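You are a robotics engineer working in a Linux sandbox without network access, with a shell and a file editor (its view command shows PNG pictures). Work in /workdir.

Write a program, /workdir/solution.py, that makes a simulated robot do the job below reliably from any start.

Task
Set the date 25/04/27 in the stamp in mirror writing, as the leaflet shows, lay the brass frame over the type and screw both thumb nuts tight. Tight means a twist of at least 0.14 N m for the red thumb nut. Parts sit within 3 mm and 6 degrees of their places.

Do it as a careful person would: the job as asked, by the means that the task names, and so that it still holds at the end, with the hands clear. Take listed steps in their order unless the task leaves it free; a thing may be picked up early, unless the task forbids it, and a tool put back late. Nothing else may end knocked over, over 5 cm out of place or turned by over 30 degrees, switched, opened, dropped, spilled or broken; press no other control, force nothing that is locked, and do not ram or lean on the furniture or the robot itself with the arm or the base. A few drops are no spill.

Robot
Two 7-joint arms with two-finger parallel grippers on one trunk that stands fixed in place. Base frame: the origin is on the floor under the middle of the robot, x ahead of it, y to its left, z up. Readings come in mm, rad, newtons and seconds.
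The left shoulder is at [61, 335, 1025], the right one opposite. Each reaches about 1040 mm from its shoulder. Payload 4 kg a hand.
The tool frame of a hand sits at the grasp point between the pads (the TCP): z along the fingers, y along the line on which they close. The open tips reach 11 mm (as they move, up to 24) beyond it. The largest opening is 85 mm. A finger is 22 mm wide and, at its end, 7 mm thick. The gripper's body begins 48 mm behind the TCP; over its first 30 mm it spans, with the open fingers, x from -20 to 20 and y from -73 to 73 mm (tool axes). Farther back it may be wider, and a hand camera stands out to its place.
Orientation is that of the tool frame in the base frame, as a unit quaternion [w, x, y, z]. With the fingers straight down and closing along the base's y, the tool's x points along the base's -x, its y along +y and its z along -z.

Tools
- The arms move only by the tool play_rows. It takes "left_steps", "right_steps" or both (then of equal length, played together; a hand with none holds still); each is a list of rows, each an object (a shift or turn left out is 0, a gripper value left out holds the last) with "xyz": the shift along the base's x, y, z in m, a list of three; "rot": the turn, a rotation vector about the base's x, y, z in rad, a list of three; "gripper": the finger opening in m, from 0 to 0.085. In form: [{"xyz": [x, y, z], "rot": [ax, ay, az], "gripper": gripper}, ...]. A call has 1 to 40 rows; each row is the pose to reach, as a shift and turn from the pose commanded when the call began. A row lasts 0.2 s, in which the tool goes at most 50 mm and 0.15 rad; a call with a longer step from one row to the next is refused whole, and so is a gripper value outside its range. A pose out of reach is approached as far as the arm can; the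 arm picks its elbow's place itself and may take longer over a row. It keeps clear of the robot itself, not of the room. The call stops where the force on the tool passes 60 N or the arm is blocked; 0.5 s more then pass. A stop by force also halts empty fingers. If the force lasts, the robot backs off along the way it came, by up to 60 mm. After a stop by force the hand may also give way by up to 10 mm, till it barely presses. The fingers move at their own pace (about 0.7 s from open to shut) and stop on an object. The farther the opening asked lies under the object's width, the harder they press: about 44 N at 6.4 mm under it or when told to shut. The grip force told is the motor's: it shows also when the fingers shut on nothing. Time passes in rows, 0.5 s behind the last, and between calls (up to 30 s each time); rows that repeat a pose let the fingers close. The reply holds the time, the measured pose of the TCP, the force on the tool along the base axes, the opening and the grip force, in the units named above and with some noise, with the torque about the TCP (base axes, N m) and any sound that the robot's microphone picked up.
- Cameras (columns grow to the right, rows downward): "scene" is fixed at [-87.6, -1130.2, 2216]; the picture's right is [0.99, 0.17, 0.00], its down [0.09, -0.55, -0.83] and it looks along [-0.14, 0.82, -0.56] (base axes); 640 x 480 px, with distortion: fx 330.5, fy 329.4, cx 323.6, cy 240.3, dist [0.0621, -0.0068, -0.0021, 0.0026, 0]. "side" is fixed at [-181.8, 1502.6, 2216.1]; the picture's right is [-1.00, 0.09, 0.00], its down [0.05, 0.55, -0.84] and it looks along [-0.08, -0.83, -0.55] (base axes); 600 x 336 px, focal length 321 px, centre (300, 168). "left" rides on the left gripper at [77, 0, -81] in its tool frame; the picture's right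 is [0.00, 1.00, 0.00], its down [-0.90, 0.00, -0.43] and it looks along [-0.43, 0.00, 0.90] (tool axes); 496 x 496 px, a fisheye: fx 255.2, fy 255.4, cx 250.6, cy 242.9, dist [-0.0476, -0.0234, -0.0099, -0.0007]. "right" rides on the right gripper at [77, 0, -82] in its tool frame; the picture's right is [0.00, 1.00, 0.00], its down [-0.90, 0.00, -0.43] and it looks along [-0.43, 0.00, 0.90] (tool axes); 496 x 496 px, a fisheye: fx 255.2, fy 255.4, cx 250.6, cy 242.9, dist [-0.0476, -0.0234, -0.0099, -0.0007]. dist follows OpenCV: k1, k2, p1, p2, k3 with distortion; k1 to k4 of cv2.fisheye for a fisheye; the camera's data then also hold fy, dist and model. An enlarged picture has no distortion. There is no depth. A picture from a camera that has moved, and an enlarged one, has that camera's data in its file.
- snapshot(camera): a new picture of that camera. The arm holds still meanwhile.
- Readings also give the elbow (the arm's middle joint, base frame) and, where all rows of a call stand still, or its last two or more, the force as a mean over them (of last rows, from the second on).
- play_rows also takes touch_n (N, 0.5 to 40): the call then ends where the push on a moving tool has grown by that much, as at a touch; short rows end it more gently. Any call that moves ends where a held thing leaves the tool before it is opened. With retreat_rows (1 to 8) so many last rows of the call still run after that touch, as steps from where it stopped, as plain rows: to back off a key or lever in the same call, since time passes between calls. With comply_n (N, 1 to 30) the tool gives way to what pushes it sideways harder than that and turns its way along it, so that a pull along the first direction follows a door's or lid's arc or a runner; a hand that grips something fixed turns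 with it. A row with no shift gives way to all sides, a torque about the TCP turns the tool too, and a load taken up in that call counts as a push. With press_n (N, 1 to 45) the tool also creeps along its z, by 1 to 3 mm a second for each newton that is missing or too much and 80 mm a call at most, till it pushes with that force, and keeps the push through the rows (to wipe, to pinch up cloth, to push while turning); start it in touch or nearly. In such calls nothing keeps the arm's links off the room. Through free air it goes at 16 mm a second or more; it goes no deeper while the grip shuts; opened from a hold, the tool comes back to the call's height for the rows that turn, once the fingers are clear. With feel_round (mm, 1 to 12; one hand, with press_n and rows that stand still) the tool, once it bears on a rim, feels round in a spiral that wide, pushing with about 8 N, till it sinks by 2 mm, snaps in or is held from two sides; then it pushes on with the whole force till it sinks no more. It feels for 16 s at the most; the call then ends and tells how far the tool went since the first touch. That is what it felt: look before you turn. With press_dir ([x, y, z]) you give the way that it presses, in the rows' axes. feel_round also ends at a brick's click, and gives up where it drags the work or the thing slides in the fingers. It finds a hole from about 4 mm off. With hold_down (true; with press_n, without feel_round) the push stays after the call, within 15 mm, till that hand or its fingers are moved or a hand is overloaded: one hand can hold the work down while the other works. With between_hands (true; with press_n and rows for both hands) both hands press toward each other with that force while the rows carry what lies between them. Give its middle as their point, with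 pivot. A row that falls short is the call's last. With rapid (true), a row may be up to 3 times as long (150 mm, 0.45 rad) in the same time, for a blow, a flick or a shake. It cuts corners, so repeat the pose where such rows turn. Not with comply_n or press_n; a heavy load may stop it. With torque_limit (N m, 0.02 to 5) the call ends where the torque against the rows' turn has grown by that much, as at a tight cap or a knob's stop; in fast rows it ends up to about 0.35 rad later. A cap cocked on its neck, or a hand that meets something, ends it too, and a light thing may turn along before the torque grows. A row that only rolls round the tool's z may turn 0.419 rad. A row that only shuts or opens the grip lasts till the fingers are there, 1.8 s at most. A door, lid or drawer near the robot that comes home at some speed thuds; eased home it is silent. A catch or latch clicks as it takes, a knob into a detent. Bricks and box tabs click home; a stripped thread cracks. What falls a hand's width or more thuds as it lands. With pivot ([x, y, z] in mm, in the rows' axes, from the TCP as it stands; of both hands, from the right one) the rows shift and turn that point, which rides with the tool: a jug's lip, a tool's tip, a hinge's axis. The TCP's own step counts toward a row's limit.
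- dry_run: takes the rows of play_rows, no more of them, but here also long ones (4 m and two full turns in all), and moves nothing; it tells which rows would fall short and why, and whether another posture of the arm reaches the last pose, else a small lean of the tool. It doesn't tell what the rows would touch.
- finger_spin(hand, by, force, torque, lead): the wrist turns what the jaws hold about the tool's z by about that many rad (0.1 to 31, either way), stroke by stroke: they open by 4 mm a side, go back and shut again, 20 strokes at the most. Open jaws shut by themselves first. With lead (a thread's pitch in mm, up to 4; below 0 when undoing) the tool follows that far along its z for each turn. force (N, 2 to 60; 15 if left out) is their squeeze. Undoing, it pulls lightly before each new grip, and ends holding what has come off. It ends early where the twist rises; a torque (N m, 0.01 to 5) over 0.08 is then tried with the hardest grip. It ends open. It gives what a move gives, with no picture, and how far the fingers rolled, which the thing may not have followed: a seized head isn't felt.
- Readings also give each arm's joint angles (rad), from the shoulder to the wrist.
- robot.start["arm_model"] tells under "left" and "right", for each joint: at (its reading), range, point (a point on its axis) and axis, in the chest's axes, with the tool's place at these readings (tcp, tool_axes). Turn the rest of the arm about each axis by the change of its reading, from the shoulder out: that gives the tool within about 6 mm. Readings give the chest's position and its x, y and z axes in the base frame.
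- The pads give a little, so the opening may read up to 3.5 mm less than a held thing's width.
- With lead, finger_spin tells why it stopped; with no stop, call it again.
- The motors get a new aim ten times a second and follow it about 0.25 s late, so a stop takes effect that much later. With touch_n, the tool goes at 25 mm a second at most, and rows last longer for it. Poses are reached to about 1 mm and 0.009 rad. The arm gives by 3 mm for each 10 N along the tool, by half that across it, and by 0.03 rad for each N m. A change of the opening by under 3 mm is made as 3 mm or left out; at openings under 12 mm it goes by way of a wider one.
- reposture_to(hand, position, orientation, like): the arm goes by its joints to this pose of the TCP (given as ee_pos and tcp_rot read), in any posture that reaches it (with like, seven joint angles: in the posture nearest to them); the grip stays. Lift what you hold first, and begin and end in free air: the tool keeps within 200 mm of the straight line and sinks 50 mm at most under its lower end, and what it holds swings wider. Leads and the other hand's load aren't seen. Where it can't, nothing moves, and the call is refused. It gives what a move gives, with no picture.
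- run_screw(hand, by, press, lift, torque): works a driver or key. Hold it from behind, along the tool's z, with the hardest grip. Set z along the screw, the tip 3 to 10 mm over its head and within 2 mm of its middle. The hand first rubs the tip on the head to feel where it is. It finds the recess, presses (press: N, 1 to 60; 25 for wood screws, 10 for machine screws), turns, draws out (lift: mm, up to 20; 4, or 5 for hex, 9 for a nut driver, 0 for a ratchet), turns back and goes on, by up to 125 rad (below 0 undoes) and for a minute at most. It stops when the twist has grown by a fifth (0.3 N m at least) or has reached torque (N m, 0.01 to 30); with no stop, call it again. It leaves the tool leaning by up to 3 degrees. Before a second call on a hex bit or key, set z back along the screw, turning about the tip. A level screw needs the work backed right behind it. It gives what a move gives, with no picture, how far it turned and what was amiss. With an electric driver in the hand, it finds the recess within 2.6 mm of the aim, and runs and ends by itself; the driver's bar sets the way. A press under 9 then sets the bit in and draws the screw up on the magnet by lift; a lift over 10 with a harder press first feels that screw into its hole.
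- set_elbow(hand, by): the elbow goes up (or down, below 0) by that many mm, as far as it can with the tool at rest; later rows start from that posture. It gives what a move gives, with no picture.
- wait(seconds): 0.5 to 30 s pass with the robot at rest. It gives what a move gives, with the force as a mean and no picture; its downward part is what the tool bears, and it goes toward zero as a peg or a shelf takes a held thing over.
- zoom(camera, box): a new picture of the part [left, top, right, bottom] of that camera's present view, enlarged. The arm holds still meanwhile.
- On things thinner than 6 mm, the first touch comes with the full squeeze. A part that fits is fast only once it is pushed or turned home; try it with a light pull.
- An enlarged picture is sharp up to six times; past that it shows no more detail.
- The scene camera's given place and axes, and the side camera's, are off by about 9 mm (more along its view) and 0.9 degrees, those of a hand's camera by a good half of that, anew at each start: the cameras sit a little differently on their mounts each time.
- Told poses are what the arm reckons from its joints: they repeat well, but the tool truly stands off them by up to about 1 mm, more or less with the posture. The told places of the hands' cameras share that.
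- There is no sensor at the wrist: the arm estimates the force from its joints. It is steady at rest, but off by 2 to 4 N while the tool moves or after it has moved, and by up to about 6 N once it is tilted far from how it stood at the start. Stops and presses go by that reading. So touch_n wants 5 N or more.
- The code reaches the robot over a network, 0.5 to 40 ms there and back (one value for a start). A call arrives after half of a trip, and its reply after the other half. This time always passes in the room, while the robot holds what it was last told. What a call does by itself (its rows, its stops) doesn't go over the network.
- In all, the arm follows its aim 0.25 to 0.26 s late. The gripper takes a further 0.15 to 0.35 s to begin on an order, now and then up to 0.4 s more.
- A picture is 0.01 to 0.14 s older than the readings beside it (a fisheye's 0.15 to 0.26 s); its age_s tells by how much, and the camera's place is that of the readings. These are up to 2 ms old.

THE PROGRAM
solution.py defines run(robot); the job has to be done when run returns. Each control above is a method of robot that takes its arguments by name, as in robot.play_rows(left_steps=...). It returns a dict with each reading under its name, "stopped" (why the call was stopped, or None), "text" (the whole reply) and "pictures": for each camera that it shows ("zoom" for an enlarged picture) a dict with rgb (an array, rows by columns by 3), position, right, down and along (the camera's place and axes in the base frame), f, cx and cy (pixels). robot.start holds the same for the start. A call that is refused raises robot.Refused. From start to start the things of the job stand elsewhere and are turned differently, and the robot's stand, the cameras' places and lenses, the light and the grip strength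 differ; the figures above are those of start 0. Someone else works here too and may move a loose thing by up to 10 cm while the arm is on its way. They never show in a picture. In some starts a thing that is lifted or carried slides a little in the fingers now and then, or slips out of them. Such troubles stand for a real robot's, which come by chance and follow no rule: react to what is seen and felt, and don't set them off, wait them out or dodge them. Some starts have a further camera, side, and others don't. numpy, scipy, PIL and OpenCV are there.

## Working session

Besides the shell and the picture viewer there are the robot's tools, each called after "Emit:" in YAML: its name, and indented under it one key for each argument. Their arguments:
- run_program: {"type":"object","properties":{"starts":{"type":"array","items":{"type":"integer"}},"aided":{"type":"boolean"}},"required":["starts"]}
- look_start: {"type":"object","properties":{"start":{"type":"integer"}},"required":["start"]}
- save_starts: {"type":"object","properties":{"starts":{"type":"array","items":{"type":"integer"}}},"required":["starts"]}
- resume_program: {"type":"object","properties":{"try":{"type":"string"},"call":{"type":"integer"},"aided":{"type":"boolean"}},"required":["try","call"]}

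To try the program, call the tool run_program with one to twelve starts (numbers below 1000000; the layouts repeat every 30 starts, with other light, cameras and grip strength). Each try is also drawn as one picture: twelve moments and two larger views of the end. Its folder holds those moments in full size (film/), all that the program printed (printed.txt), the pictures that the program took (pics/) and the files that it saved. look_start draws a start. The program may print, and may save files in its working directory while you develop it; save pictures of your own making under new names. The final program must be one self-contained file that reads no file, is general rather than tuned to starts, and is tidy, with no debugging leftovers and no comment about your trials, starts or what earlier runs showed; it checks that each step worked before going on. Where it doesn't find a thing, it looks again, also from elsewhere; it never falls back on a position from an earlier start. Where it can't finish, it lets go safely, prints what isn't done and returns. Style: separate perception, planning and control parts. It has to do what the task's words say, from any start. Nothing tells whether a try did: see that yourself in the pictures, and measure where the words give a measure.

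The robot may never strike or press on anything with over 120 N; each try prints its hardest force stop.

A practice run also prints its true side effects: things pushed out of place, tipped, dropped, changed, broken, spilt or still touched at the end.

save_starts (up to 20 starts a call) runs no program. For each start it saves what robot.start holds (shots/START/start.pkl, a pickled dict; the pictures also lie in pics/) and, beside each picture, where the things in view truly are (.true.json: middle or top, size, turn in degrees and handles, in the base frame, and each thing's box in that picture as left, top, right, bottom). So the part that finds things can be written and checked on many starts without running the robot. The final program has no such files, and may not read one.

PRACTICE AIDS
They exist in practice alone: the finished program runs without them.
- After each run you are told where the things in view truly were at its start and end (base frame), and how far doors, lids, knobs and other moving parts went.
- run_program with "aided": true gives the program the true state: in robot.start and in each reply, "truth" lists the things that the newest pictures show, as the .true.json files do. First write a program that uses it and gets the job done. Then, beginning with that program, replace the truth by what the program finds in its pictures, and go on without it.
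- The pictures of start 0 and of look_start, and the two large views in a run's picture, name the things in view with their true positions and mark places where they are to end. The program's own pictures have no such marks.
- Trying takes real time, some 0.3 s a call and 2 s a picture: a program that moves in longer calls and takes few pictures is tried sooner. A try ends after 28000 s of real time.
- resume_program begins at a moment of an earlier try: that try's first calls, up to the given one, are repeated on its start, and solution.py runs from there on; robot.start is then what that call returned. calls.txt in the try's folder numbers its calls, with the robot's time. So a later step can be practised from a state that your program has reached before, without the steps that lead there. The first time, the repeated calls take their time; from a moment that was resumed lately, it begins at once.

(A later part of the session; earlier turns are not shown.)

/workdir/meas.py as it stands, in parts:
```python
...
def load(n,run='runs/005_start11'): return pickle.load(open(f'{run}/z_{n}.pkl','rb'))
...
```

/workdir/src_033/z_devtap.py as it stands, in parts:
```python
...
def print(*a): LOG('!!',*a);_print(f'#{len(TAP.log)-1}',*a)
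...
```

```bash
cd /workdir && cat src/c_find.py src/f_control.py; sed -n 305,325p src/g_job.py
```

```text
# ======================================================================================
# Perception: finding the mat and the parts on it
# ======================================================================================

SOLID = (0, 0)            # a shape without a hole


class TopView:
    """Pictures redrawn on a level plane. Columns run along the x of `pose`, rows against its y."""

    def __init__(self, views, pose, half, step, solids=()):
        self.pose, self.step = pose, step
        self.middle = np.floor(np.array(half) / step)
        columns, rows = np.meshgrid(*(np.arange(2 * count + 1) for count in self.middle))
        points = self.place(np.stack([columns.ravel(), rows.ravel()], axis=1))
        total, weights = np.zeros((*rows.shape, 3)), np.zeros((*rows.shape, 1))
        for view in views:
            nearness = 200.0 / np.linalg.norm(points - view.camera[:3, 3], axis=1)
            weight = (view.sees(points, solids) * nearness ** 8).reshape(weights.shape)
            blur = np.clip(0.35 * step * view.pixels_per_mm(pose[:3, 3]), 0.3, 3.0)
            pixels = view.project(points).reshape(*rows.shape, 2).astype(np.float32)
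            picture = cv2.GaussianBlur(view.rgb.astype(np.float32), (0, 0), blur)
            total += weight * cv2.remap(picture, pixels, None, cv2.INTER_LINEAR)
            weights += weight
        self.seen = weights[..., 0] > 0
        self.rgb = (total / np.maximum(weights, 1e-12)).astype(np.float32)

    def place(self, pixels):
        flat = (np.asarray(pixels, float) - self.middle) * [self.step, -self.step]
        return transform(self.pose, np.concatenate([flat, np.zeros_like(flat[..., :1])], axis=-1))

    def pixel(self, points):
        return transform(np.linalg.inv(self.pose), points)[..., :2] / [self.step, -self.step] + self.middle


def tints(rgb):
    """How much greener than red, and than blue, each pixel is, whatever its brightness."""
    logs = np.log(rgb + 8.0)
    return logs[..., 1] - logs[..., 0], logs[..., 1] - logs[..., 2]


def disc(radius):
    return cv2.getStructuringElement(cv2.MORPH_ELLIPSE, (2 * int(radius) + 1,) * 2)


def mat_mask(top):
    """The pixels that show the green mat, judged against the neutral surfaces in the same picture."""
    over_red, over_blue = tints(cv2.GaussianBlur(top.rgb, (0, 0), 1.0))
    pale = top.seen & (top.rgb[..., 1] > 50) & (np.abs(over_red - over_blue) < 0.3)
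    if not pale.any():
        return pale
    green = over_red + over_blue
    neutral, greenest = np.percentile(green[pale], [20, 97])
    mask = pale & (green > neutral + max(0.045, 0.55 * (greenest - neutral))) & (green < greenest + 0.1)
    return cv2.morphologyEx(mask.astype(np.uint8), cv2.MORPH_OPEN, disc(8 / top.step)) > 0


def shape_mask(step, yaw, half, hole):
    """A rectangle with a rectangular hole, turned by `yaw`, as weights that add up to one."""
    count = int(np.hypot(*half) / step) + 1
    right, up = np.meshgrid(np.arange(-count, count + 1) * step, np.arange(count, -count - 1, -1) * step)
    x, y = np.abs(right * np.cos(yaw) + up * np.sin(yaw)), np.abs(up * np.cos(yaw) - right * np.sin(yaw))
    inside, cut = (np.clip(np.minimum(a - x, b - y) / step + 0.5, 0, 1) for a, b in (half, hole))
    mask = inside * (1 - cut * (hole[0] > 0))
    return (mask / mask.sum()).astype(np.float32)


def match_shape(top, terms, yaw_step, count=1, apart=40.0):
    """The best places, as (score, pose), for a pattern whose terms are (weight, map, half, hole)."""
    best = np.full(top.seen.shape, -np.inf, np.float32)
    yaws = np.zeros_like(best)
    for yaw in np.arange(0, np.pi, yaw_step):
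        score = sum(weight * cv2.filter2D(values.astype(np.float32), -1, shape_mask(top.step, yaw, half, hole),
                                          borderType=cv2.BORDER_CONSTANT)
                    for weight, values, half, hole in terms)
        yaws[score > best] = yaw
        best = np.maximum(best, score)
    found = []
    for _ in range(count):
        _, score, _, pixel = cv2.minMaxLoc(best)
        found.append((score, level_pose(top.place(pixel), yaw_of(top.pose) + yaws[pixel[::-1]])))
        cv2.circle(best, pixel, int(apart / top.step), -1e6, -1)
    return found


def facing(pose, yaw):
    """The pose of a part that looks the same from both ends, with its x nearest to `yaw`."""
    return pose if abs(wrap(yaw_of(pose) - yaw)) <= np.pi / 2 else pose @ level_pose([0, 0, 0], np.pi)


def find_mat(views):
    """The pose of the mat's free part: x to the right along its front edge, y away from the robot."""
    tops = [TopView([view], level_pose([500, 0, TABLE_HEIGHT]), (600, 1000), 6.0) for view in views]
    green = np.any([mat_mask(top) for top in tops], axis=0)
    wider = (MAT_HALF[0] + 50, MAT_HALF[1] + 50)
    score, pose = match_shape(tops[0], [(1, green, MAT_HALF, SOLID), (-1, green, wider, MAT_HALF)], 0.03)[0]
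    return facing(pose, np.arctan2(pose[1, 3], pose[0, 3]) - np.pi / 2) if score > 0.2 else None


def ramp(values, low, high):
    return np.clip((values - low) / (high - low), 0, 1)


# These four want colours that are balanced so that the mat is mid grey.
def darkness(rgb):
    return -np.log((rgb[..., 1] + 8) / 168)


def wooden(rgb):
    over_red, over_blue = tints(rgb)
    return ramp(np.minimum(-over_red, over_blue), 0.06, 0.14)


def brassy(rgb):
    over_red, over_blue = tints(rgb)
    return ramp(over_blue + 0.7 * over_red, 0.12, 0.35)


def painted(rgb):
    over_red, over_blue = tints(rgb)
    return ramp(-over_red - np.maximum(over_blue, 0), 0.2, 0.5)


class Survey:
    """Finds the parts roughly, by their shapes and by their colours relative to the mat's."""

    def __init__(self, views, mat):
        tops = [TopView([view], mat, MAT_HALF, 6.0) for view in views]
        gains = [160.0 / np.median(top.rgb[top.seen], axis=0) if top.seen.any() else np.ones(3) for top in tops]
        self.mat, self.gain = mat, np.median(gains, axis=0)
        self.views = [view.tinted(gain) for view, gain in zip(views, gains)]

    def top(self, height, step, solids=()):
        return TopView(self.views, self.mat @ make_pose([BESIDE_MAT / 2, 0, height]),
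                       (MAT_HALF[0] + BESIDE_MAT / 2 + 10, MAT_HALF[1] + 10), step, solids)

    def best(self, top, terms, least, count):
        found = match_shape(top, terms, 0.035, count)
        return [facing(pose, yaw_of(self.mat)) for score, pose in found if score > least]

    def racks(self):
        top = self.top(RACK_FLOOR, 3.0)
        wood = wooden(top.rgb)
        return self.best(top, [(1, wood, RACK_HALF, SOLID), (-1, wood, np.add(RACK_HALF, 10), RACK_HALF)], 0.45, 1)

    def holders(self):
        """Steel ends with a row between them that is dark where it is empty and busy where it has types."""
        top = self.top(HOLDER_HEIGHT, 2.5)
        (over_red, over_blue), shade = tints(top.rgb), darkness(top.rgb)
        steel = ramp(over_blue, 0.08, -0.03) * ramp(over_red, 0.02, -0.04) * ramp(shade, 0.8, 0.4)
        dark = ramp(shade, 0.3, 1.0) * top.seen
        busy = ramp(cv2.morphologyEx(shade, cv2.MORPH_GRADIENT, disc(1)), 0.1, 0.4) * top.seen
        row, ends = (72, POCKET_HALF[1]), ((102, 17), (74, 30))
        return self.best(top, [(1, np.maximum(dark, busy), row, SOLID), (1, steel, *ends),
                               (-1, dark, *ends), (-0.5, steel, (118, 17), (106, 30))], 0.7, 2)

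    def frames(self, height=REST_HEIGHT + FRAME_THICKNESS, least=0.4):
        top = self.top(height, 2.5)
        brass = brassy(top.rgb)
        return self.best(top, [(1, brass, FRAME_HALF, WINDOW_HALF),
                               (-1, brass, np.add(FRAME_HALF, 10), np.add(FRAME_HALF, 3))], least, 2)

    def rests(self, solids):
        """The frame's rest: two crossbars with a spine between them. The frame may hide much of it."""
        top = self.top(REST_HEIGHT / 2, 2.0, solids)
        wood = wooden(top.rgb) * (1 - brassy(top.rgb))
        return self.best(top, [(1, wood, REST_HALF, (56, 30)), (1, wood, (56, 5), SOLID),
                               (-2, wood, (48, 25), (60, 11))], 0.7, 1)

    def nuts(self, solids):
        top = self.top(NUT_HEIGHT / 2, 1.5, solids)
        paint = painted(top.rgb) * ramp(darkness(top.rgb), 1.7, 1.3)
        found = match_shape(top, [(1, paint, (9, 9), (3, 3)), (-1, paint, (20, 20), (14, 14))], np.pi, 4, 15.0)
        return [shifted(pose, NUT_HEIGHT / 2 * UP) for score, pose in found if score > 0.35]

    def lumps(self, solids):
        """Small things on the table, other than these solids; any part is redder than the mat round it."""
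        grown = [(pose, [(np.subtract(low, 4), np.add(high, 4)) for low, high in boxes]) for pose, boxes in solids]
        top = self.top(12.0, 1.5, grown)
        red = np.clip(100 - 400 * tints(top.rgb)[0], 0, 255).astype(np.uint8)
        odd = ramp(cv2.subtract(red, cv2.medianBlur(red, 41)) / 400, 0.04, 0.1) * ramp(darkness(top.rgb), 1.5, 1.1)
        found = match_shape(top, [(1, odd, (7, 7), SOLID), (-3, odd, (32, 32), (26, 26))], np.pi, 4, 25.0)
        return [pose for score, pose in found if score > 0.35]


FACE_STEP = 0.5


def face_picture(strokes):
    """A type's face as it looks from above: the character mirrored, black on white."""
    picture = np.ones((31 * 5, 25 * 5), np.float32)
    points = np.array(strokes) * -5 / FACE_STEP + [62, 77]
    cv2.polylines(picture, [np.rint(points).astype(np.int32)], False, 0.0, int(9.5 / FACE_STEP))
    return cv2.GaussianBlur(cv2.resize(picture, (25, 31), interpolation=cv2.INTER_AREA), (0, 0), 0.7)


FACES = {character: face_picture(strokes) for character, strokes in STROKES.items()}


def evened(grey, stroke):
    """Each pixel's brightness relative to the ground round it; this takes shadows out and keeps dark strokes."""
    ground = cv2.morphologyEx(grey, cv2.MORPH_CLOSE, disc(stroke / FACE_STEP))
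    return grey / (cv2.GaussianBlur(ground, (0, 0), 1.0) + 1)


def read_face(top, grey, pixel, yaws):
    """The best (score, character, pose) for a type's face near this pixel of a top view in grey."""
    best = (-1.0, None, None)
    for yaw in yaws:
        c, s = np.cos(yaw), np.sin(yaw)
        warp = np.array([[c, s, pixel[0] - 18 * c - 21 * s], [-s, c, pixel[1] + 18 * s - 21 * c]])
        patch = cv2.warpAffine(grey, warp, (37, 43), flags=cv2.INTER_LINEAR | cv2.WARP_INVERSE_MAP)
        for character, face in FACES.items():
            _, score, _, (x, y) = cv2.minMaxLoc(cv2.matchTemplate(patch, face, cv2.TM_CCOEFF_NORMED))
            score += 0.03 * c       # characters that look the same upside down count as upright
            if score > best[0]:
                best = (score, character, level_pose(top.place(warp @ [x + 12, y + 15, 1]), yaw_of(top.pose) + yaw))
    return best


def read_types(views, pose, half):
    """The (character, pose) of all types with faces in a rectangle around `pose`, the clearest first."""
    top = TopView(views, pose, half, FACE_STEP)
    shade = evened(cv2.GaussianBlur(top.rgb[..., 2], (0, 0), 0.8), 2.5)
    grey, found, tried = top.rgb.mean(axis=2), [], []
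    for level in (0.7, 0.55, 0.8, 0.4):
        ink = (top.seen & (shade < level)).astype(np.uint8)
        for left, upper, width, height, area in cv2.connectedComponentsWithStats(ink)[2][1:]:
            middle = np.array([left + (width - 1) / 2, upper + (height - 1) / 2])
            if (not 9 < max(width, height) * FACE_STEP < 19 or area * FACE_STEP ** 2 < 14
                    or any(np.linalg.norm(middle - other) < radius for other, radius in tried)):
                continue
            score, character, place = read_face(top, grey, middle, np.radians(np.arange(0, 360, 6)))
            clear = score > (0.96 if character == "/" else 0.86)        # any dark line is much like a slash
            tried.append((middle, (10.0 if clear else 1.5) / FACE_STEP))
            if clear:
                found.append((score, character, place))
    return [entry[1:] for entry in sorted(found, key=lambda entry: -entry[0])]


def shows_character(view, pose, character):
    """Whether a face with this character lies at this pose, the right way up."""
    top = TopView([view], pose, (12, 12), FACE_STEP)
    score, read, place = read_face(top, evened(top.rgb.mean(axis=2), 2.0), top.middle, [0.0])
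    return read == character and score > 0.8 and distance(place, pose) < 1.7


def characters_set(view, holder):
    """How many of the date's characters, from the first on, show in their pockets."""
    return next((index for index, character in enumerate(DATE)
                 if not shows_character(view, holder @ type_seat(index), character)), len(DATE))


# ======================================================================================
# Control: one arm, its fingers and its camera
# ======================================================================================

class Arm:
    def __init__(self, robot, side):
        self.robot, self.side = robot, side
        self.reading = robot.start
        self.lens = robot.start["pictures"][side]
        self.shoulder = shoulder_of(robot.start, side)
        self.mount = np.linalg.inv(self.tool) @ told_camera(self.lens)
        self.told_mount = self.mount
        self.aim = self.tool

    # ---- readings

    def read(self, name):
        return self.reading[f"{self.side}_{name}"]

    @property
    def tool(self):
        w, x, y, z = self.read("tcp_rot")
        return make_pose(self.read("ee_pos"), Rotation.from_quat([x, y, z, w]).as_matrix())

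    @property
    def opening(self):
        return self.read("gripper_width")

    @property
    def squeeze(self):
        return self.read("gripper_force")

    @property
    def twist(self):
        return self.read("ft_torque")[2]

    @property
    def push(self):
        return self.read("wrist_force")[2]

    @property
    def winding(self):
        """How far the last joint has turned the tool from the middle of its range, about the upward axis."""
        return self.read("joint angles")[6] * (1 if self.side == "right" else -1)

    # ---- pictures

    def view_of(self, picture):
        rotation = told_camera(picture)[:3, :3] @ self.told_mount[:3, :3].T
        tool = make_pose(self.tool[:3, 3], rotation)
        return View(picture, tool @ self.mount, tool, self.opening)

    def calibrate(self):
        """Measures how the camera sits on the hand; tells whether that worked."""
        self.mount = self.told_mount
        views = [self.zoom(transform(self.tool, box_corners((-22, side * 30, -36), (22, side * 60, 22))))
                 for side in (-1, 1)]
        fit = fit_fingers(views)
        if fit.quality > 0.8:
            self.mount = np.linalg.inv(fit.pose) @ views[0].camera
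        return fit.quality > 0.8

    def snapshot(self):
        return self.view_of(self.robot.snapshot(camera=self.side)["pictures"][self.side])

    def zoom(self, points):
        """An enlarged picture that shows these points."""
        box = zoom_box(self.lens, self.tool @ self.mount, np.array(points))
        return self.view_of(self.robot.zoom(camera=self.side, box=box)["pictures"]["zoom"])

    # ---- motion

    def play(self, poses, fingers=None, **options):
        """Plays the poses as one call's rows and tells why the arm stopped early, or None.

        Rows count from the commanded pose, which `aim` keeps track of. `fingers` maps rows to openings.
        """
        start = self.aim
        rows = [{"xyz": ((pose[:3, 3] - start[:3, 3]) / 1000).tolist(),
                 "rot": turn_vector(pose[:3, :3] @ start[:3, :3].T).tolist()} for pose in poses]
        for row, opening in (fingers or {}).items():
            rows[row]["gripper"] = float(opening) / 1000
        self.reading = self.robot.play_rows(**{f"{self.side}_steps": rows}, **options)
        stopped = self.reading["stopped"]
        if not stopped:
            self.aim = poses[-1]
        elif "row's line" in self.reading["text"]:
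            way = poses[-1][:3, 3] - start[:3, 3]
            self.aim = shifted(start, way * ((self.tool - start)[:3, 3] @ way) / (way @ way))
        else:
            self.aim = self.tool
        return stopped

    def follow(self, waypoints, opening=None, pace=40.0, rest=2, **options):
        """Goes straight from waypoint to waypoint and rests at the last, so that pictures are true."""
        here, winding, poses = self.aim, self.winding, []
        for there in waypoints:
            leg, winding = plan_leg(self.shoulder, here, there, winding, pace)
            poses += leg + [there]
            here = there
        for part in split_path(self.aim, poses[:-1] + [here] * rest):
            stopped = self.play(part, None if opening is None else {0: opening}, **options)
            if stopped:
                return stopped
            opening = None
        return None

    def move(self, *waypoints, **options):
        """A move through free air; where it ends shows how well the commanded pose is known."""
        for _ in range(3):
            stopped = self.follow(waypoints, **options)
            if stopped:
                raise Trouble(f"the arm was stopped: {stopped}")
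            error = difference(self.aim, self.tool)
            if np.linalg.norm(error[:3]) < 2.5 and np.linalg.norm(error[3:]) < 0.025:
                self.aim = self.aim @ nudge(0.15 * error)
                return
            self.aim, waypoints = self.tool, waypoints[-1:]
        raise Trouble("the arm did not get to its goal")

    def lower(self, goal, beyond, force=7.0, pace=1.5):
        """Sinks straight down on this pose and a little beyond; tells how high over it the tool stopped."""
        waypoints = [at_height(goal, self.aim[2, 3] - 1), shifted(goal, -beyond * UP)]
        self.follow(waypoints, pace=pace, rest=0, touch_n=force)
        return self.tool[2, 3] - goal[2, 3]

    def set_fingers(self, opening):
        self.play([self.aim], {0: opening})


        self.bench.holder = fit.pose

    def track_load(self, view):
        if not self.holds():
            raise Trouble(f"the {self.load.name} is no longer in the hand")
        fit = track_held(view, self.load.outline, view.tool @ self.held, self.load.freedom)
        if not fit.good:
            raise Trouble(f"the {self.load.name} does not sit in the hand as it did")
        self.held = np.linalg.inv(view.tool) @ fit.pose

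    def hover(self, seat, lift, low, high):
        """Holds the load over its seat and measures it in a picture of this box round the seat."""
        goal = self.tool_for(shifted(self.bench.holder @ seat, lift * UP))
        self.go(goal, **({"touch_n": 14.0} if distance(goal, self.arm.aim) < 6 else {}))
        view = self.arm.zoom(transform(self.bench.holder @ seat, box_corners(low, (*high, lift))))
        self.track_load(view)
        return view

    # ---- making the holder workable

    def bring_holder_near(self):
```

```bash
cd /workdir && grep -n -v '^  #' runs/039_start112/log.txt | sed -n '/put_nut_on/,$p' | head -70; cat src/z_devtap.py
```

```text
338:> put_nut_on [1]
339:> pick_nut []
342:    fit65 NUT [ 585.41 -598.56  732.34    0.      0.   -150.31] d [ 0.85 -0.64  0.34  0.    0.    0.  ] q=0.99 n=70
343:    fit66 NUT [ 585.53 -598.48  732.56    0.      0.   -150.31] d [-0.14 -0.01  0.22  0.    0.    0.  ] q=1.00 n=70
346:> hover [28]
349:    fit67 NUT [ 603.26 -532.97  807.35   -0.01    0.18 -151.08] d [ 0.16  0.03 -0.11 -0.    0.   -0.  ] q=1.00 n=62
350:    fit68 STAMP [ 681.17 -490.7   754.21   -0.      0.   -151.41] d [ 0.27  0.61 -0.08 -0.    0.   -0.22] q=0.98 n=93
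351:    fit69 STUD [ 603.02 -533.26  754.21   -0.      0.   -151.41] d [-0.01 -0.01 -0.    0.    0.    0.  ] q=1.00 n=12
353:> lower [3.0]
355:< lower 0.042364490028148793
357:> next_step []
358:> run_nut_down [1]
359:> look_at_nut [1]
362:    fit70 STAMP [ 681.81 -490.47  754.25   -0.      0.   -151.46] d [-0.67  0.11 -0.05 -0.    0.   -0.04] q=1.00 n=79
363:> check_stud [1]
364:> inspect []
365:> look_at_holder []
368:    fit71 STAMP [ 681.59 -490.44  754.72   -0.      0.   -151.3 ] d [ 0.17 -0.13  0.47  0.   -0.    0.15] q=0.99 n=354
369:    fit72 STAMP [ 681.6  -490.43  754.8    -0.      0.   -151.29] d [-0.01 -0.01  0.08  0.    0.    0.01] q=0.99 n=354
370:    face 2 0.98 [0.  0.5]
371:    face 5 0.98 [0.5 0. ]
372:    face / 1.01 [0.5 0. ]
373:    face 0 1.02 [0.5 0. ]
374:    face 4 1.01 [0. 0.]
375:    face / 1.01 [-0. -0.]
376:    face 2 0.97 [-0. -0.]
377:    face 7 0.98 [ 0. -0.]
378:> examine []
385:!! Looking again: the nut does not show on its stud as it should.
386:> put_down []
387:> look_round []
394:> find_stamp []
395:> look_at_holder []
398:    fit73 STAMP [ 681.19 -490.24  754.73    0.     -0.   -151.29] d [-0.73  0.34 -0.07  0.   -0.   -0.42] q=0.95 n=374
399:    fit74 STAMP [ 681.2  -490.26  754.73    0.     -0.   -151.32] d [ 0.    0.02 -0.01  0.   -0.   -0.03] q=0.95 n=374
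400:< find_stamp True
401:> bring_holder_near []
402:> next_step []
403:> put_nut_on [1]
404:> recover []
405:> examine []
412:> examine []
419:> examine []
426:> examine []
433:> examine []
440:> examine []
447:!! Putting the nut right.
448:> move_stray [21.0]
452:> put_down []
453:> set_aside []
454:> set_down []
458:!! Looking again: the arm did not get to its goal.
459:> put_down []
460:> set_aside []
461:> set_down []
464:!! Looking again: the arm was stopped: stopped in row 2 (right hand): the force on the tool passed its limit at 65 N (the readings are from after the stop); the commanded pose is now the measured one.
465:> put_down []
466:> set_aside []
467:> set_down []
471:!! Looking again: the arm did not get to its goal.
472:> put_down []
473:> set_aside []
474:> set_down []
478:!! Looking again: the arm was stopped: stopped in row 2 (right hand): the force on the tool passed its limit at 67 N (the readings are from after the stop); the commanded pose is now the measured one.
479:> put_down []
480:> set_aside []
481:> set_down []
485:> undone []
486:!! Stopped: the arm did not get to its goal. Not done: putting on both nuts, tightening the nuts.
487:> withdraw []


class Tap:
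    """development only: logs every call and pickles the replies"""
    def __init__(s, robot):
        s.r=robot; s.start=robot.start; s.Refused=robot.Refused; s.log=[('start',{},robot.start)]
    def __getattr__(s, name):
        f=getattr(s.r,name)
        def call(**k):
            o=f(**k); s.log.append((name,k,o))
            side='left' if 'left_steps' in k else 'right' if 'right_steps' in k else k.get('hand',getattr(s,'side','left'))
            s.side=side
            if name not in('zoom','snapshot','dry_run'):
                extra=[l for l in o['text'].split('\n') if not l.startswith(('time_s','left_','right_','chest','left joints allow','right joints allow'))]
                LOG(f"  #{len(s.log)-1} t={o['time_s']} {name} {({a:(len(b) if 'steps' in a else b) for a,b in k.items()})} p={o[side+'_ee_pos']} F={o[side+'_wrist_force']} T={o[side+'_ft_torque']} w={o[side+'_gripper_width']} g={o[side+'_gripper_force']} j={np.round(o[side+'_joint angles'],2).tolist()} {' '.join(extra)}")
            else: LOG(f"  #{len(s.log)-1} {name} {k if name!='dry_run' else o['text']}")
            return o
        return call
def show(p): return np.r_[p[:3,3],np.degrees(Rotation.from_matrix(p[:3,:3]).as_euler('xyz'))].round(2)
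LINES=[];FITS=[]
def LOG(*a): LINES.append(' '.join(map(str,a)))
_print=print
def print(*a): LOG('!!',*a);_print(f'#{len(TAP.log)-1}',*a)
def _wrap(cls,name):
    f=getattr(cls,name)
    def g(self,*a,**k):
        LOG('>',name,[x for x in a if isinstance(x,(int,float,str))])
        o=f(self,*a,**k)
        if isinstance(o,(int,float,tuple,np.floating,np.bool_)): LOG('<',name,o)
        return o
    g.__name__=name;setattr(cls,name,g)
for _n in [n for n in vars(Job) if callable(getattr(Job,n)) and n not in('__init__','go','go_look','holds','tool_for','stamp','solids','middle_of','attempt','type_grip','frame_grip','track_load','track_stamp','grasp','release')]: _wrap(Job,_n)
import copy
STATES=[]
def _keep(name):
    f=getattr(Job,name)
    def g(self,*a,**k):
        if self.arm is not None:
            A={k:v for k,v in self.arm.__dict__.items() if k not in('robot','reading','lens')}
            J={k:(v.name if isinstance(v,Kind) else v) for k,v in self.__dict__.items() if k not in('robot','arm','bench','survey')}
            STATES.append(copy.deepcopy((len(TAP.log)-1,name,[x for x in a if isinstance(x,(int,str))],A,self.bench.__dict__,J)))
        return f(self,*a,**k)
    g.__name__=name;setattr(Job,name,g)
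for _n in('look_round','set_type','lay_frame','put_nut_on','run_nut_down','tighten','bring_holder_near'): _keep(_n)
_wrap(Arm,'lower');_wrap(Arm,'calibrate')
_measure=measure
def measure(view,outline,guess,ranges,freedom,solids=()):
    f=_measure(view,outline,guess,ranges,freedom,solids)
    n=next((k for k in('FACE','FRAME','NUT','STUD','BUSH','TIP') if globals()[k] is outline),'TYPE' if any(outline is t.outline for t in TYPES.values()) else 'STAMP')
    FITS.append((len(TAP.log)-1,n,view.camera,view.tool,view.opening,outline.__dict__,guess,f.pose,ranges,freedom,solids))
    LOG(f'    fit{len(FITS)-1}',n,show(f.pose),'d',show(np.linalg.inv(guess)@f.pose),f'q={f.quality:.2f} n={f.count}')
    return f
_track_held=track_held
def track_held(view,outline,guess,freedom):
    n0=len(FITS);f=_track_held(view,outline,guess,freedom)
    if len(FITS)==n0:
        n='FRAME' if outline is FRAME else 'NUT' if outline is NUT else 'TYPE'
        FITS.append((len(TAP.log)-1,n,view.camera,view.tool,view.opening,outline.__dict__,guess,f.pose,None,freedom,()))
        LOG(f'    fit{len(FITS)-1}',n,show(f.pose),'d',show(np.linalg.inv(guess)@f.pose),f'q={f.quality:.2f} n={f.count} SLID')
    return f
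_read_face=read_face
def read_face(top,grey,pixel,yaws):
    r=_read_face(top,grey,pixel,yaws)
    if len(yaws)==1: LOG('    face',r[1],round(r[0],2),show(np.linalg.inv(top.pose)@r[2])[:2])
    return r
_run=run
def run(robot):
    import pickle,traceback
    global TAP
    np.set_printoptions(suppress=True,linewidth=200,precision=2)
    TAP=Tap(robot)
    try: globals().get('RESUME',_run)(TAP)
    except Exception: print(traceback.format_exc()[-900:])
    finally:
        pickle.dump(TAP.log,open('log.pkl','wb'));pickle.dump(STATES,open('states.pkl','wb'));pickle.dump(FITS,open('fits.pkl','wb'));open('log.txt','w').write('\n'.join(LINES))
```

```bash
cd /workdir && sed -n 376,386p runs/039_start112/log.txt | cut -c1-200; cat fv.py; cat src/b_fit.py | sed -n 1,140p
```

```text
    face 2 0.97 [-0. -0.]
    face 7 0.98 [ 0. -0.]
> examine []
  #152 t=211.3 play_rows {'right_steps': 5} p=[634.3, -593.9, 836.3] F=[0.6, 0.0, 0.2] T=[0.04, -0.09, -0.06] w=85.2 g=0.0 j=[-0.53, 0.97, -0.23, 1.02, 0.2, 1.18, 1.1] 
  #153 zoom {'camera': 'right', 'box': [99, 153, 210, 264]}
  #154 t=213.0 play_rows {'right_steps': 6} p=[543.2, -500.7, 836.4] F=[-0.5, -0.2, -0.2] T=[0.03, -0.13, 0.07] w=85.2 g=0.0 j=[-0.49, 0.72, -0.24, 1.56, 0.2, 0.88, 0.96] 
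  #155 zoom {'camera': 'right', 'box': [297, 156, 405, 265]}
  #156 t=214.5 play_rows {'right_steps': 5} p=[532.1, -603.3, 835.7] F=[0.6, 2.2, 0.2] T=[-0.31, -0.08, 0.02] w=85.2 g=0.0 j=[-0.66, 0.78, -0.24, 1.43, 0.21, 0.96, 1.15] 
  #157 zoom {'camera': 'right', 'box': [191, 35, 317, 143]}
!! Looking again: the nut does not show on its stud as it should.
> put_down []
from dev import *
def loadfits(run):
    L=pickle.load(open(f'runs/{run}/log.pkl','rb'));F=pickle.load(open(f'runs/{run}/fits.pkl','rb'));return L,F
def getfit(L,F,i):
    idx,n,cam,tool,op,od,guess,pose,ranges,freedom,solids=F[i]
    while L[idx][0] not in('zoom','snapshot'): idx-=1
    nm,k,o=L[idx];pic=o['pictures']['zoom' if nm=='zoom' else k['camera']]
    v=View(pic,cam,tool,op);ol=Outline();ol.__dict__.update(od)
    return v,n,ol,guess,pose,ranges,freedom,solids
if __name__=='__main__':
    ims=[]
    for a in sys.argv[1:]:
        run,ids=a.split(':');L,F=loadfits(run)
        for i in ids.split(','):
            v,n,ol,guess,pose,ranges,freedom,solids=getfit(L,F,int(i))
            sc=min(2,640/max(v.rgb.shape[:2]))
            im=overlay(v,[(ol,pose,*solids)],sc);cv2.putText(im,f'{run[4:]} {i} {n}',(3,14),0,.45,(255,255,0),1);ims.append(im)
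    sheet(ims,cols=min(3,len(ims)))
# ======================================================================================
# Perception: pictures, outlines of the parts, and fitting the one to the other
# ======================================================================================

BRIGHT, DARK = (0.58, 0.58, 0.58), (-0.58, -0.58, -0.58)
WHITE, RED, ANY = (0.0, 0.3, 1.0), (0.8, -0.9, -0.3), (0.0, 0.0, 0.0)
YELLOW, GREEN = (0.41, 0.41, -0.82), (0.0, 1.0, 0.0)


class View:
    """A picture, with the camera's pose and the solids of the gripper that hide part of it."""

    def __init__(self, picture, camera, tool, opening):
        self.rgb = picture["rgb"]
        self.lens = picture
        self.camera, self.tool, self.opening = camera, tool, opening
        self.solids = [(tool, gripper_boxes(opening))]

    def tinted(self, gain):
        return View({**self.lens, "rgb": self.rgb * gain}, self.camera, self.tool, self.opening)

    def project(self, points):
        return project(self.lens, self.camera, points)

    def sees(self, points, solids=(), border=3):
        pixels = self.project(points)
        height, width = self.rgb.shape[:2]
        seen = np.all((pixels > border) & (pixels < [width - 1 - border, height - 1 - border]), axis=1)
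        if is_fisheye(self.lens):
            seen &= np.hypot(*(pixels - [self.lens["cx"], self.lens["cy"]]).T) < 0.47 * width
        for pose, boxes in [*self.solids, *solids]:
            seen[seen] = ~blocked(self.camera[:3, 3], points[seen], pose, boxes)
        return seen

    def pixels_per_mm(self, point):
        return self.lens["f"] / max(20.0, (point - self.camera[:3, 3]) @ self.camera[:3, 2])


def is_fisheye(lens):
    return lens.get("model") == "fisheye"


def project(lens, camera, points):
    x, y, z = ((points - camera[:3, 3]) @ camera[:3, :3]).T
    if is_fisheye(lens):
        radius = np.hypot(x, y) + 1e-9
        angle = np.minimum(np.arctan2(radius, z), 1.3)
        scale = angle * np.polyval([*lens["dist"][::-1], 1.0], angle ** 2) / radius
    else:
        scale = 1.0 / np.maximum(z, 1e-3)
    return np.stack([lens["cx"] + lens["f"] * x * scale,
                     lens["cy"] + lens.get("fy", lens["f"]) * y * scale], axis=1)


def blocked(eye, points, pose, boxes):
    """Which of the points lie behind one of the boxes (given in the axes of `pose`)."""
    inverse = np.linalg.inv(pose)
    start = transform(inverse, eye)
    rays = transform(inverse, points) - start
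    rays[np.abs(rays) < 1e-9] = 1e-9
    hidden = np.zeros(len(points), bool)
    for low, high in boxes:
        first, second = (np.array(low) - start) / rays, (np.array(high) - start) / rays
        enter, leave = np.minimum(first, second).max(axis=1), np.maximum(first, second).min(axis=1)
        hidden |= (enter < leave) & (enter < 1.0) & (leave > 0.0)
    return hidden


def with_mirrored(boxes):
    return boxes + [((low[0], -high[1], low[2]), (high[0], -low[1], high[2])) for low, high in boxes]


def finger_boxes(opening):
    half, tip = opening / 2, tip_length(opening)
    return with_mirrored([((-11.5, half - 0.2, tip - 38), (11.5, half + 7.5, tip - 1)),
                          ((-9, half + 6, tip - 40), (9, half + 17, tip - 7)),
                          ((-21, half + 1, tip - 56), (21, half + 30, tip - 37))])


def gripper_boxes(opening):
    links = with_mirrored([((-21, opening / 4, -62), (21, 76, tip_length(opening) - 50))])
    return finger_boxes(opening) + links + [((-40, -45, -140), (40, 45, -56))]


class Outline:
    """A part's edges as samples. Each knows its direction and the colour of the face that it bounds."""

    def __init__(self, boxes=()):
        self.boxes = list(boxes)
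        self.points, self.tangents, self.inward, self.colours, self.walls = (np.zeros((0, 3)) for _ in range(5))
        self.play = np.zeros(0)

    def add(self, points, tangents, inward, colour, wall):
        """Where a `wall` of the face's own colour is in sight below an edge, its foot is the edge."""
        for name, values in (("points", points), ("tangents", tangents), ("inward", inward),
                             ("colours", colour), ("walls", -wall * UP)):
            setattr(self, name, np.vstack([getattr(self, name), np.broadcast_to(values, points.shape)]))
        self.play = np.r_[self.play, np.zeros(len(points))]

    def line(self, start, end, count, inward=UP, colour=ANY, wall=0.0):
        start, end = np.array(start, float), np.array(end, float)
        shares = (np.arange(count)[:, None] + 1.0) / (count + 1)
        self.add(start + (end - start) * shares, (end - start) / np.linalg.norm(end - start), inward, colour, wall)

    def rectangle(self, centre, half, counts, colour=ANY, wall=0.0):
        (x, y, z), (a, b) = centre, half
        for side in (-1, 1):
            self.line((x - a, y + side * b, z), (x + a, y + side * b, z), counts[0], (0, -side, 0), colour, wall)
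            self.line((x + side * a, y - b, z), (x + side * a, y + b, z), counts[1], (-side, 0, 0), colour, wall)

    def circle(self, centre, radius, count, colour=ANY, wall=0.0, arc=2 * np.pi):
        angles = arc * ((np.arange(count) + 0.5) / count - 0.5)
        outward = np.stack([np.cos(angles), np.sin(angles), 0 * angles], axis=1)
        self.add(centre + radius * outward, np.cross(UP, outward), -outward, colour, wall)

    def include(self, other, place, edges=True, play=0.0):
        """Adds a part that lies within `play` of this place; without its edges it only hides what is behind."""
        self.boxes += [(np.add(low, place[:3, 3]), np.add(high, place[:3, 3])) for low, high in other.boxes]
        if edges:
            self.points = np.vstack([self.points, other.points + place[:3, 3]])
            self.play = np.r_[self.play, other.play + play]
            for name in ("tangents", "inward", "colours", "walls"):
                setattr(self, name, np.vstack([getattr(self, name), getattr(other, name)]))

    def seen_from(self, eye):
        """The samples' places for a camera at `eye`, in the part's axes."""
        facing = np.sum((eye - self.points) * self.inward, axis=1) < 0
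        return self.points + self.walls * facing[:, None]


def finger_outline(opening):
    outline, tip = Outline(), tip_length(opening)
    for side in (-1, 1):
        face, out = side * (opening / 2 + 0.1), np.array([0, side, 0])
        rubber, back = face + side * 1.4, face + side * 6.4
        outline.line((11, rubber, tip - 38), (11, rubber, tip - 5), 14, out, BRIGHT)
        outline.line((11, back, tip - 37), (11, back, tip - 14), 10, -out, BRIGHT)
        outline.line((11, rubber, tip - 37.7), (11, back, tip - 37.7), 5)
        outline.line((10, face, tip - 2.35), (10, back, tip - 2.35), 6, -UP)
        outline.line((-11, face, tip - 30), (-11, face, tip - 5), 10, (1, 0, 0), DARK)
```

```bash
cd /workdir && cat src/b_fit.py | sed -n 140,430p
```

```text
        outline.line((-11, face, tip - 30), (-11, face, tip - 5), 10, (1, 0, 0), DARK)
        outline.line((-6, face, tip), (6, face, tip), 5, -UP, DARK)
    return outline


def stud_outline():
    outline = Outline([((-3.5, -3.5, 0.5), (3.5, 3.5, STUD_HEIGHT - 1.5))])
    outline.circle((0, 0, STUD_HEIGHT), 2.0, 12)
    return outline


def face_outline():
    (a, b), foot = STEM_HALF, FOOT_HALF[1]
    outline = Outline([((0.6 - a, 0.6 - b, -STEM_HEIGHT), (a - 0.6, b - 0.6, -0.6)),
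                       ((0.6 - a, 0.6 - foot, 0.6 - TYPE_HEIGHT), (a - 0.6, foot - 0.6, -0.6 - STEM_HEIGHT))])
    outline.rectangle((0, 0, 0), (7.0, 8.3), (7, 8), WHITE, wall=0.8)
    return outline


def oval(y, a, b):
    return [(a * np.sin(angle), y + b * np.cos(angle)) for angle in np.linspace(0, 2 * np.pi, 17)]


# The characters' strokes, as they print.
STROKES = {
    "0": oval(0, 4.0, 6.0),
    "1": [(-2.7, 3.2), (1, 6), (1, -6)],
    "2": [(-3.8, 3.3), (-2.8, 4.9), (-0.7, 6), (1.6, 5.7), (3.3, 4.4), (3.8, 2.5), (3.2, 0.8), (-4, -6), (4, -6)],
    "3": [(-3.4, 4.7), (-0.5, 6), (2.5, 4.9), (3.1, 2.8), (1.2, 0.5), (-0.6, 0.3), (1.7, -0.1), (3.8, -2.6),
          (2.5, -5.2), (-0.5, -6.1), (-4, -4.2)],
    "4": [(2, -6), (2, 5.8), (-4.3, -2.4), (4.5, -2.4)],
    "5": [(3.5, 6), (-2.9, 6), (-3.1, 0.5), (-0.6, 1.5), (1.7, 1.1), (3.5, -0.3), (4.1, -2.5), (3.2, -4.6),
          (1.1, -5.9), (-1.7, -5.8), (-3.7, -4.1)],
    "7": [(-4.2, 6), (4, 6), (-1.2, -6)],
    "8": oval(3.1, 3.4, 2.8)[:9] + oval(-2.9, 4.0, 3.1) + oval(3.1, 3.4, 2.8)[8:],
    "/": [(2.5, 6), (-2.5, -6)],
}


def type_outline(character):
    """A type with its foot and its mirrored character, whose round strokes are seen slantwise along x."""
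    outline, (a, foot) = face_outline(), FOOT_HALF
    for side in (-1, 1):
        x, bottom = side * (a - 0.1), 0.4 - TYPE_HEIGHT
        outline.line((x, -foot, bottom), (x, foot, bottom), 10, UP, YELLOW)
        for y in (0.2 - foot, foot - 0.2):
            outline.line((x, y, bottom), (x, y, -STEM_HEIGHT), 6, (0, -np.sign(y), 0), YELLOW)
    corners = np.array([(-x, y, 0.6) for x, y in STROKES[character]])
    for start, end in zip(corners, corners[1:]):
        length = np.linalg.norm(end - start)
        for across in np.cross([UP, -UP], end - start) / length:
            edge = across * [1.45, 1, 0] / np.linalg.norm(across * [1.2, 1, 0])
            outline.line(start + edge, end + edge, max(1, int(length / 1.2) - 1), -across, DARK)
    return outline


def frame_outline():
    (a, b), (c, d), low = FRAME_HALF, WINDOW_HALF, 0.6 - FRAME_THICKNESS
    outline = Outline([((0.6 - a, d + 0.6, low), (a - 0.6, b - 0.7, -0.6)),
                       ((0.6 - a, 0.7 - b, low), (a - 0.6, -d - 0.6, -0.6)),
                       ((c + 0.6, -d - 1, low), (a - 0.7, d + 1, -0.6)),
                       ((0.7 - a, -d - 1, low), (-c - 0.6, d + 1, -0.6))])
    outline.rectangle((0, 0, 0), (103.7, 17.75), (44, 10))
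    outline.rectangle((0, 0, 0), WINDOW_HALF, (30, 6))
    for x in (-STUD_X, STUD_X):
        outline.circle((x, 0, 0), 3.75, 16)
    return outline


def bush_outline():
    """The brass bush in a nut's top."""
    outline = Outline()
    outline.circle((0, 0, 0), 5.2, 24, GREEN)
    outline.circle((0, 0, 0), 3.27, 18, DARK)
    return outline


def nut_outline():
    outline = bush_outline()
    outline.boxes = [((-a, -b, 1.5 - NUT_HEIGHT), (a, b, -1.5)) for a, b in ((8.6, 3.6), (3.6, 8.6), (6.6, 6.6))]
    outline.circle((0, 0, -0.9), 10.4, 28, RED, wall=11.35)
    return outline


def tip_outline():
    """What shows of a stud's tip down in a nut's bore: its rim on the side away from the camera."""
    outline = Outline()
    outline.circle((0, 0, 0), 2.0, 13, BRIGHT, arc=2.1)
    return outline


STUD, FACE, FRAME = stud_outline(), face_outline(), frame_outline()
NUT, BUSH, TIP = nut_outline(), bush_outline(), tip_outline()


def stamp_outline(types=0, frame=False, nuts=()):
    """The holder with its first so many types, perhaps the frame, and nuts at these ends."""
    outline = Outline()
    if frame:
        rim = Outline(FRAME.boxes)      # the window's edges are not to be told from the types'
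        for height in (0.0, 0.3 - FRAME_THICKNESS):
            rim.rectangle((0, 0, height), (103.7, 17.75), (30, 10))
        outline.include(rim, make_pose(FRAME_SEAT * UP), play=0.4)
    else:
        outline.rectangle((0, 0, 0), (102.84, 18.77), (40, 10))
    for index in range(types):
        outline.include(FACE, type_seat(index), edges=types == len(DATE), play=0.5)
    for index in range(types, len(DATE)):
        outline.rectangle((type_seat(index)[0, 3], 0, 0), POCKET_HALF, (3, 5), DARK)
    for end in (-1, 1):
        if end in nuts:
            outline.boxes.append(((end * STUD_X - 11, -11, FRAME_SEAT), (end * STUD_X + 11, 11, THREAD_START)))
        else:
            outline.include(STUD, nut_seat(end, 0), play=0.4 * frame)
    return outline


class EdgeSearch:
    """How strong an edge one picture shows at each distance from the expected edges of a part."""

    def __init__(self, view, outline, pose, reach, solids):
        local = outline.seen_from(transform(np.linalg.inv(pose), view.camera[:3, 3]))
        points = transform(pose, local)
        seen = view.sees(points, [*solids, (pose, outline.boxes)])
        points, local = points[seen], local[seen]
        self.count = len(points)
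        if not self.count:
            return
        self.scale = view.pixels_per_mm(points.mean(axis=0))
        self.play = outline.play[seen] * self.scale
        pixels = view.project(points)

        def pixel_motion(directions):
            return (view.project(points + 0.01 * directions @ pose[:3, :3].T) - pixels) / 0.01

        along = pixel_motion(outline.tangents[seen])
        along /= np.linalg.norm(along, axis=1, keepdims=True) + 1e-9
        normal = np.stack([-along[:, 1], along[:, 0]], axis=1)
        normal *= np.where(np.sum(normal * pixel_motion(outline.inward[seen]), axis=1) < 0, -1, 1)[:, None]
        by_shift = np.stack([np.sum(normal * pixel_motion(axis), axis=1) for axis in np.eye(3)], axis=1)
        self.jacobian = np.hstack([by_shift, np.cross(local, by_shift)])

        span = max(2.5, reach * self.scale, 2 * self.play.max())
        self.step = max(0.4, span / 40)
        offsets = np.arange(-np.ceil(span / self.step) - 1, np.ceil(span / self.step) + 1.5) * self.step
        blur = max(0.9, 0.7 * self.step)
        image = cv2.GaussianBlur(np.sqrt(view.rgb.astype(np.float32) + 4), (0, 0), blur)
        values = 0.0
        for aside in np.array([-1, 0, 1]) * np.clip(0.25 * self.scale, 0.7, 2.0):
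            grid = (pixels + aside * along)[:, None] + offsets[:, None] * normal[:, None]
            values = values + cv2.remap(image, grid.astype(np.float32), None, cv2.INTER_LINEAR,
                                        borderMode=cv2.BORDER_REPLICATE) / 3
        slope = (values[:, 2:] - values[:, :-2]) * blur / self.step
        colours = outline.colours[seen]
        strength = np.where(colours.any(axis=1)[:, None], np.einsum("nmc,nc->nm", slope, colours).clip(0),
                            np.linalg.norm(slope, axis=2))
        self.offsets, self.raw = offsets[1:-1], strength
        self.strength = strength / (strength + 1.0)

    def support(self, deltas):
        """The summed edge strength under the outline after each of these nudges."""
        columns = np.rint((deltas @ self.jacobian.T - self.offsets[0]) / self.step).astype(int)
        inside = (columns >= 0) & (columns < len(self.offsets))
        return (self.strength[np.arange(self.count), columns * inside] * inside).sum(axis=1)

    def nearest(self, width):
        """Each sample's offset to the best edge near it, in pixels, and that edge's strength."""
        raw, rows = self.raw, np.arange(self.count)
        peaks = (raw[:, 1:-1] >= raw[:, :-2]) & (raw[:, 1:-1] > raw[:, 2:])
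        scores = peaks * self.strength[:, 1:-1] * np.exp(-0.5 * (self.offsets[1:-1] / width[:, None]) ** 2)
        best = scores.argmax(axis=1) + 1
        before, here, after = (raw[rows, best + k] for k in (-1, 0, 1))
        between = np.clip(0.5 * (after - before) / (2 * here - before - after + 1e-9), -0.5, 0.5)
        return self.offsets[best] + between * self.step, self.strength[rows, best] * (scores.max(axis=1) > 0)


class Fit:
    """A fitted pose, the share of the visible samples that found their edge, and their number."""

    def __init__(self, pose, quality, count):
        self.pose, self.quality, self.count = pose, quality, count
        self.good = quality >= 0.6 and count >= 12


def edge_searches(views, outline, pose, reach, solids):
    searches = [EdgeSearch(view, outline, pose, reach, solids) for view in views]
    return [search for search in searches if search.count]


def sweep_pose(views, outline, pose, ranges, solids=()):
    """Tries a grid of nudges within `ranges` and returns the pose whose edges are best supported."""
    ranges = np.array(ranges, float)
    size = np.linalg.norm(outline.points, axis=1).max()
    extents = ranges * [1, 1, 1, size, size, size]
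    searches = edge_searches(views, outline, pose, np.linalg.norm(extents) + 0.5, solids)
    step = max(0.15, (np.prod(2 * extents[extents > 0]) / 6000) ** (1 / np.count_nonzero(extents)))
    axes = [np.linspace(-limit, limit, 2 * int(np.ceil(extent / step)) + 1) for limit, extent in zip(ranges, extents)]
    deltas = np.stack(np.meshgrid(*axes), axis=-1).reshape(-1, 6)
    if not searches:
        return pose
    return pose @ nudge(deltas[sum(search.support(deltas) for search in searches).argmax()])


def fit_pose(views, outline, pose, freedom, solids=(), prior=None, widths=(0.8, 0.5, 0.3, 0.2, 0.2)):
    """Draws the outline onto the edges in the pictures; `freedom` is the prior's spread per axis."""
    prior = pose if prior is None else prior
    stiffness = 1.0 / np.maximum(freedom, [1e-4, 1e-4, 1e-4, 1e-7, 1e-7, 1e-7]) ** 2
    quality, count = 0.0, 0
    for width in widths:
        matrix, vector, hits = np.diag(stiffness), stiffness * difference(pose, prior), []
        for search in edge_searches(views, outline, pose, 2.5 * width, solids):
            pixels = np.hypot(max(1.0, width * search.scale), search.play)
            offsets, strength = search.nearest(pixels)
            variance = 0.6 ** 2 + (0.1 * search.scale) ** 2 + (0.5 * search.play) ** 2
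            weights = strength / (1 + (1.5 * offsets / pixels) ** 2) ** 2 / variance
            matrix += search.jacobian.T @ (weights[:, None] * search.jacobian)
            vector += search.jacobian.T @ (weights * offsets)
            hits.extend((strength > 0.2) & (np.abs(offsets) < max(0.8, 0.3 * search.scale) + search.play))
        if not hits:
            break
        pose = pose @ nudge(np.linalg.solve(matrix, vector))
        quality, count = float(np.mean(hits)), len(hits)
    return Fit(pose, quality, count)


def measure(view, outline, guess, ranges, freedom, solids=()):
    """Searches within `ranges` of the guess, then fits finely."""
    return fit_pose([view], outline, sweep_pose([view], outline, guess, ranges, solids), freedom, solids, guess)


def locate(view, outline, guess, ranges, freedom, solids=()):
    """Measures a part whose place is known only roughly: first over all the ranges, then more closely."""
    fit = measure(view, outline, guess, ranges, freedom, solids)
    return measure(view, outline, fit.pose, np.divide(ranges, 4), freedom, solids)


def track(view, outline, guess, near, far, solids=()):
    """Measures a part that should be where it was. `near` and `far` are (ranges, freedom)."""
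    fit = measure(view, outline, guess, *near, solids)
    if fit.quality < 0.85:
        wider = locate(view, outline, guess, *far, solids)
        if wider.good and wider.quality > fit.quality + 0.1:
            return wider
    return fit


def track_held(view, outline, guess, freedom):
    """Measures a part between the fingers, where it may have slid down or up."""
    slid = sweep_pose([view], outline, guess @ make_pose(-2.0 * UP), [0, 0, 8, 0, 0, 0])
    if abs(difference(guess, slid)[2]) < 0.9:
        return measure(view, outline, guess, [0.7, 0, 0, 0, 0, 0], freedom)
    return fit_pose([view], outline, slid, [0.15, freedom[1], 3.0, *freedom[3:]])


def follow_nut(view, outline, holder, seat, swing):
    """The pose of a holder that may have gone along with the nut at this seat, and turned by up to `swing`."""
    nut = locate(view, NUT, holder @ seat, [8, 13, 0, 0, 0, 0], [5, 5, 0, 0, 0, 0])
    pivot = nut.pose if nut.good else holder @ seat
    guesses = [pivot @ level_pose([0, 0, 0], angle) @ np.linalg.inv(seat)
               for angle in np.linspace(0, swing, int(abs(swing) / 0.05) + 1)]
    fits = [measure(view, outline, guess, [1.5, 1.5, 0, 0, 0, 0], [2, 2, 0.3, 0, 0, 0.03]) for guess in guesses]
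    return max(fits, key=lambda fit: fit.quality * fit.count).pose


def nut_gap(view, seat):
    """How far a nut stands over its seat, or None. Near the seat, the stud's tip in its bore tells exactly."""
    nut = measure(view, NUT, shifted(seat, 3 * UP), [1, 2.5, 4, 0, 0, 0], [0.5, 1.5, 4, 0, 0, 0])
    if not nut.good:
        return None
    gap = nut.pose[2, 3] - seat[2, 3]
    bush = measure(view, BUSH, nut.pose, [1, 1, 0, 0, 0, 0], [2, 2, 0, 0, 0, 0])
    tip = measure(view, TIP, shifted(bush.pose, -3.5 * UP), [0, 0, 2.5, 0, 0, 0], [0, 0, 3, 0, 0, 0])
    exact = (bush.pose - tip.pose)[2, 3] + STUD_HEIGHT - NUT_SEAT
    return exact if gap < 3.5 and tip.good and abs(exact - gap) < 1.6 else gap - 1.0


def fit_fingers(views):
    """Where the told camera sees the open fingers; this shows how it really sits on its mount."""
    outline, tool = finger_outline(views[0].opening), views[0].tool
    for view in views:
        view.solids = []
    pose = sweep_pose(views, outline, tool, [18, 18, 18, 0, 0, 0])
    pose = sweep_pose(views, outline, pose, [3, 3, 3, 0, 0, 0])
    return fit_pose(views, outline, pose, [10, 10, 10, 0.012, 0.012, 0.012], prior=tool,
                    widths=(0.8, 0.6, 0.4, 0.3, 0.2, 0.15, 0.15))
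```

```bash
cd /workdir && cat dev.py | head -40; cat > t1.py <<'E'
from dev import *
run='039_start112'
L=pickle.load(open(f'runs/{run}/log.pkl','rb'));S=pickle.load(open(f'runs/{run}/states.pkl','rb'))
for s in S: print(s[0],s[1],s[2])
st=[s for s in S if s[1]=='run_nut_down'][0]
print(st[3].keys(),st[4].keys(),st[5])
E
python3 t1.py
```

```text
import numpy as np,pickle,cv2,glob,sys
np.set_printoptions(suppress=True,linewidth=200,precision=2)
for f in sorted(glob.glob('/workdir/src/[a-h]_*.py')): exec(compile(open(f).read(),f,'exec'))
def told(p): return make_pose(p['position'],np.array([p['right'],p['down'],p['along']]).T)
def zview(n,run,opening=85.2,corr=np.eye(4)):
    d=pickle.load(open(f'{run}/z_{n}.pkl','rb'));tool=make_pose(d['p'],d['R'])
    return View(d['pic'],tool@corr@np.linalg.inv(tool)@told(d['pic']),tool,opening)
def overlay(view,items,sc=1):
    im=cv2.resize(view.rgb[...,::-1],None,fx=sc,fy=sc,interpolation=cv2.INTER_CUBIC)
    for k,(o,pose,*sol) in enumerate(items):
        P=transform(pose,o.seen_from(transform(np.linalg.inv(pose),view.camera[:3,3])));s=view.sees(P,[(pose,o.boxes),*sol])
        for p in view.project(P[s]): cv2.circle(im,tuple(int(v) for v in ((p+.5)*sc-.5)*16),18,[(0,0,255),(255,0,0),(0,255,0),(255,0,255)][k%4],-1,cv2.LINE_AA,4)
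    return im
def sheet(ims,f='pics/m.png',cols=4):
    h=max(i.shape[0] for i in ims);w=max(i.shape[1] for i in ims)
    ims=[cv2.copyMakeBorder(i,0,h-i.shape[0],0,w-i.shape[1],0) for i in ims]
    while len(ims)%cols: ims.append(0*ims[0])
    cv2.imwrite(f,np.vstack([np.hstack(ims[i:i+cols]) for i in range(0,len(ims),cols)]))
def show(p): return np.r_[p[:3,3],np.degrees(Rotation.from_matrix(p[:3,:3]).as_euler('xyz'))]
5 look_round []
13 bring_holder_near []
22 set_type []
37 set_type []
49 set_type []
61 set_type []
76 set_type []
88 set_type []
100 set_type []
112 set_type []
124 lay_frame []
138 put_nut_on [1]
147 run_nut_down [1]
157 look_round []
165 bring_holder_near []
165 put_nut_on [1]
dict_keys(['side', 'shoulder', 'mount', 'told_mount', 'aim']) dict_keys(['mat', 'shoulder', 'holder', 'rack', 'frame', 'rest', 'nuts', 'types', 'grips_tried']) {'mishap': array([[1., 0., 0., 0.],
       [0., 1., 0., 0.],
       [0., 0., 1., 0.],
       [0., 0., 0., 1.]]), 'load': None, 'held': None, 'surveys': 1, 'survey_fresh': False, 'types_set': 8, 'frame_laid': True, 'tight': False, 'nuts_on': {1}, 'nuts_down': set(), 'twists': {1: 0.0, -1: 0.0}, 'presses': {1: 9.0, -1: 9.0}}
```

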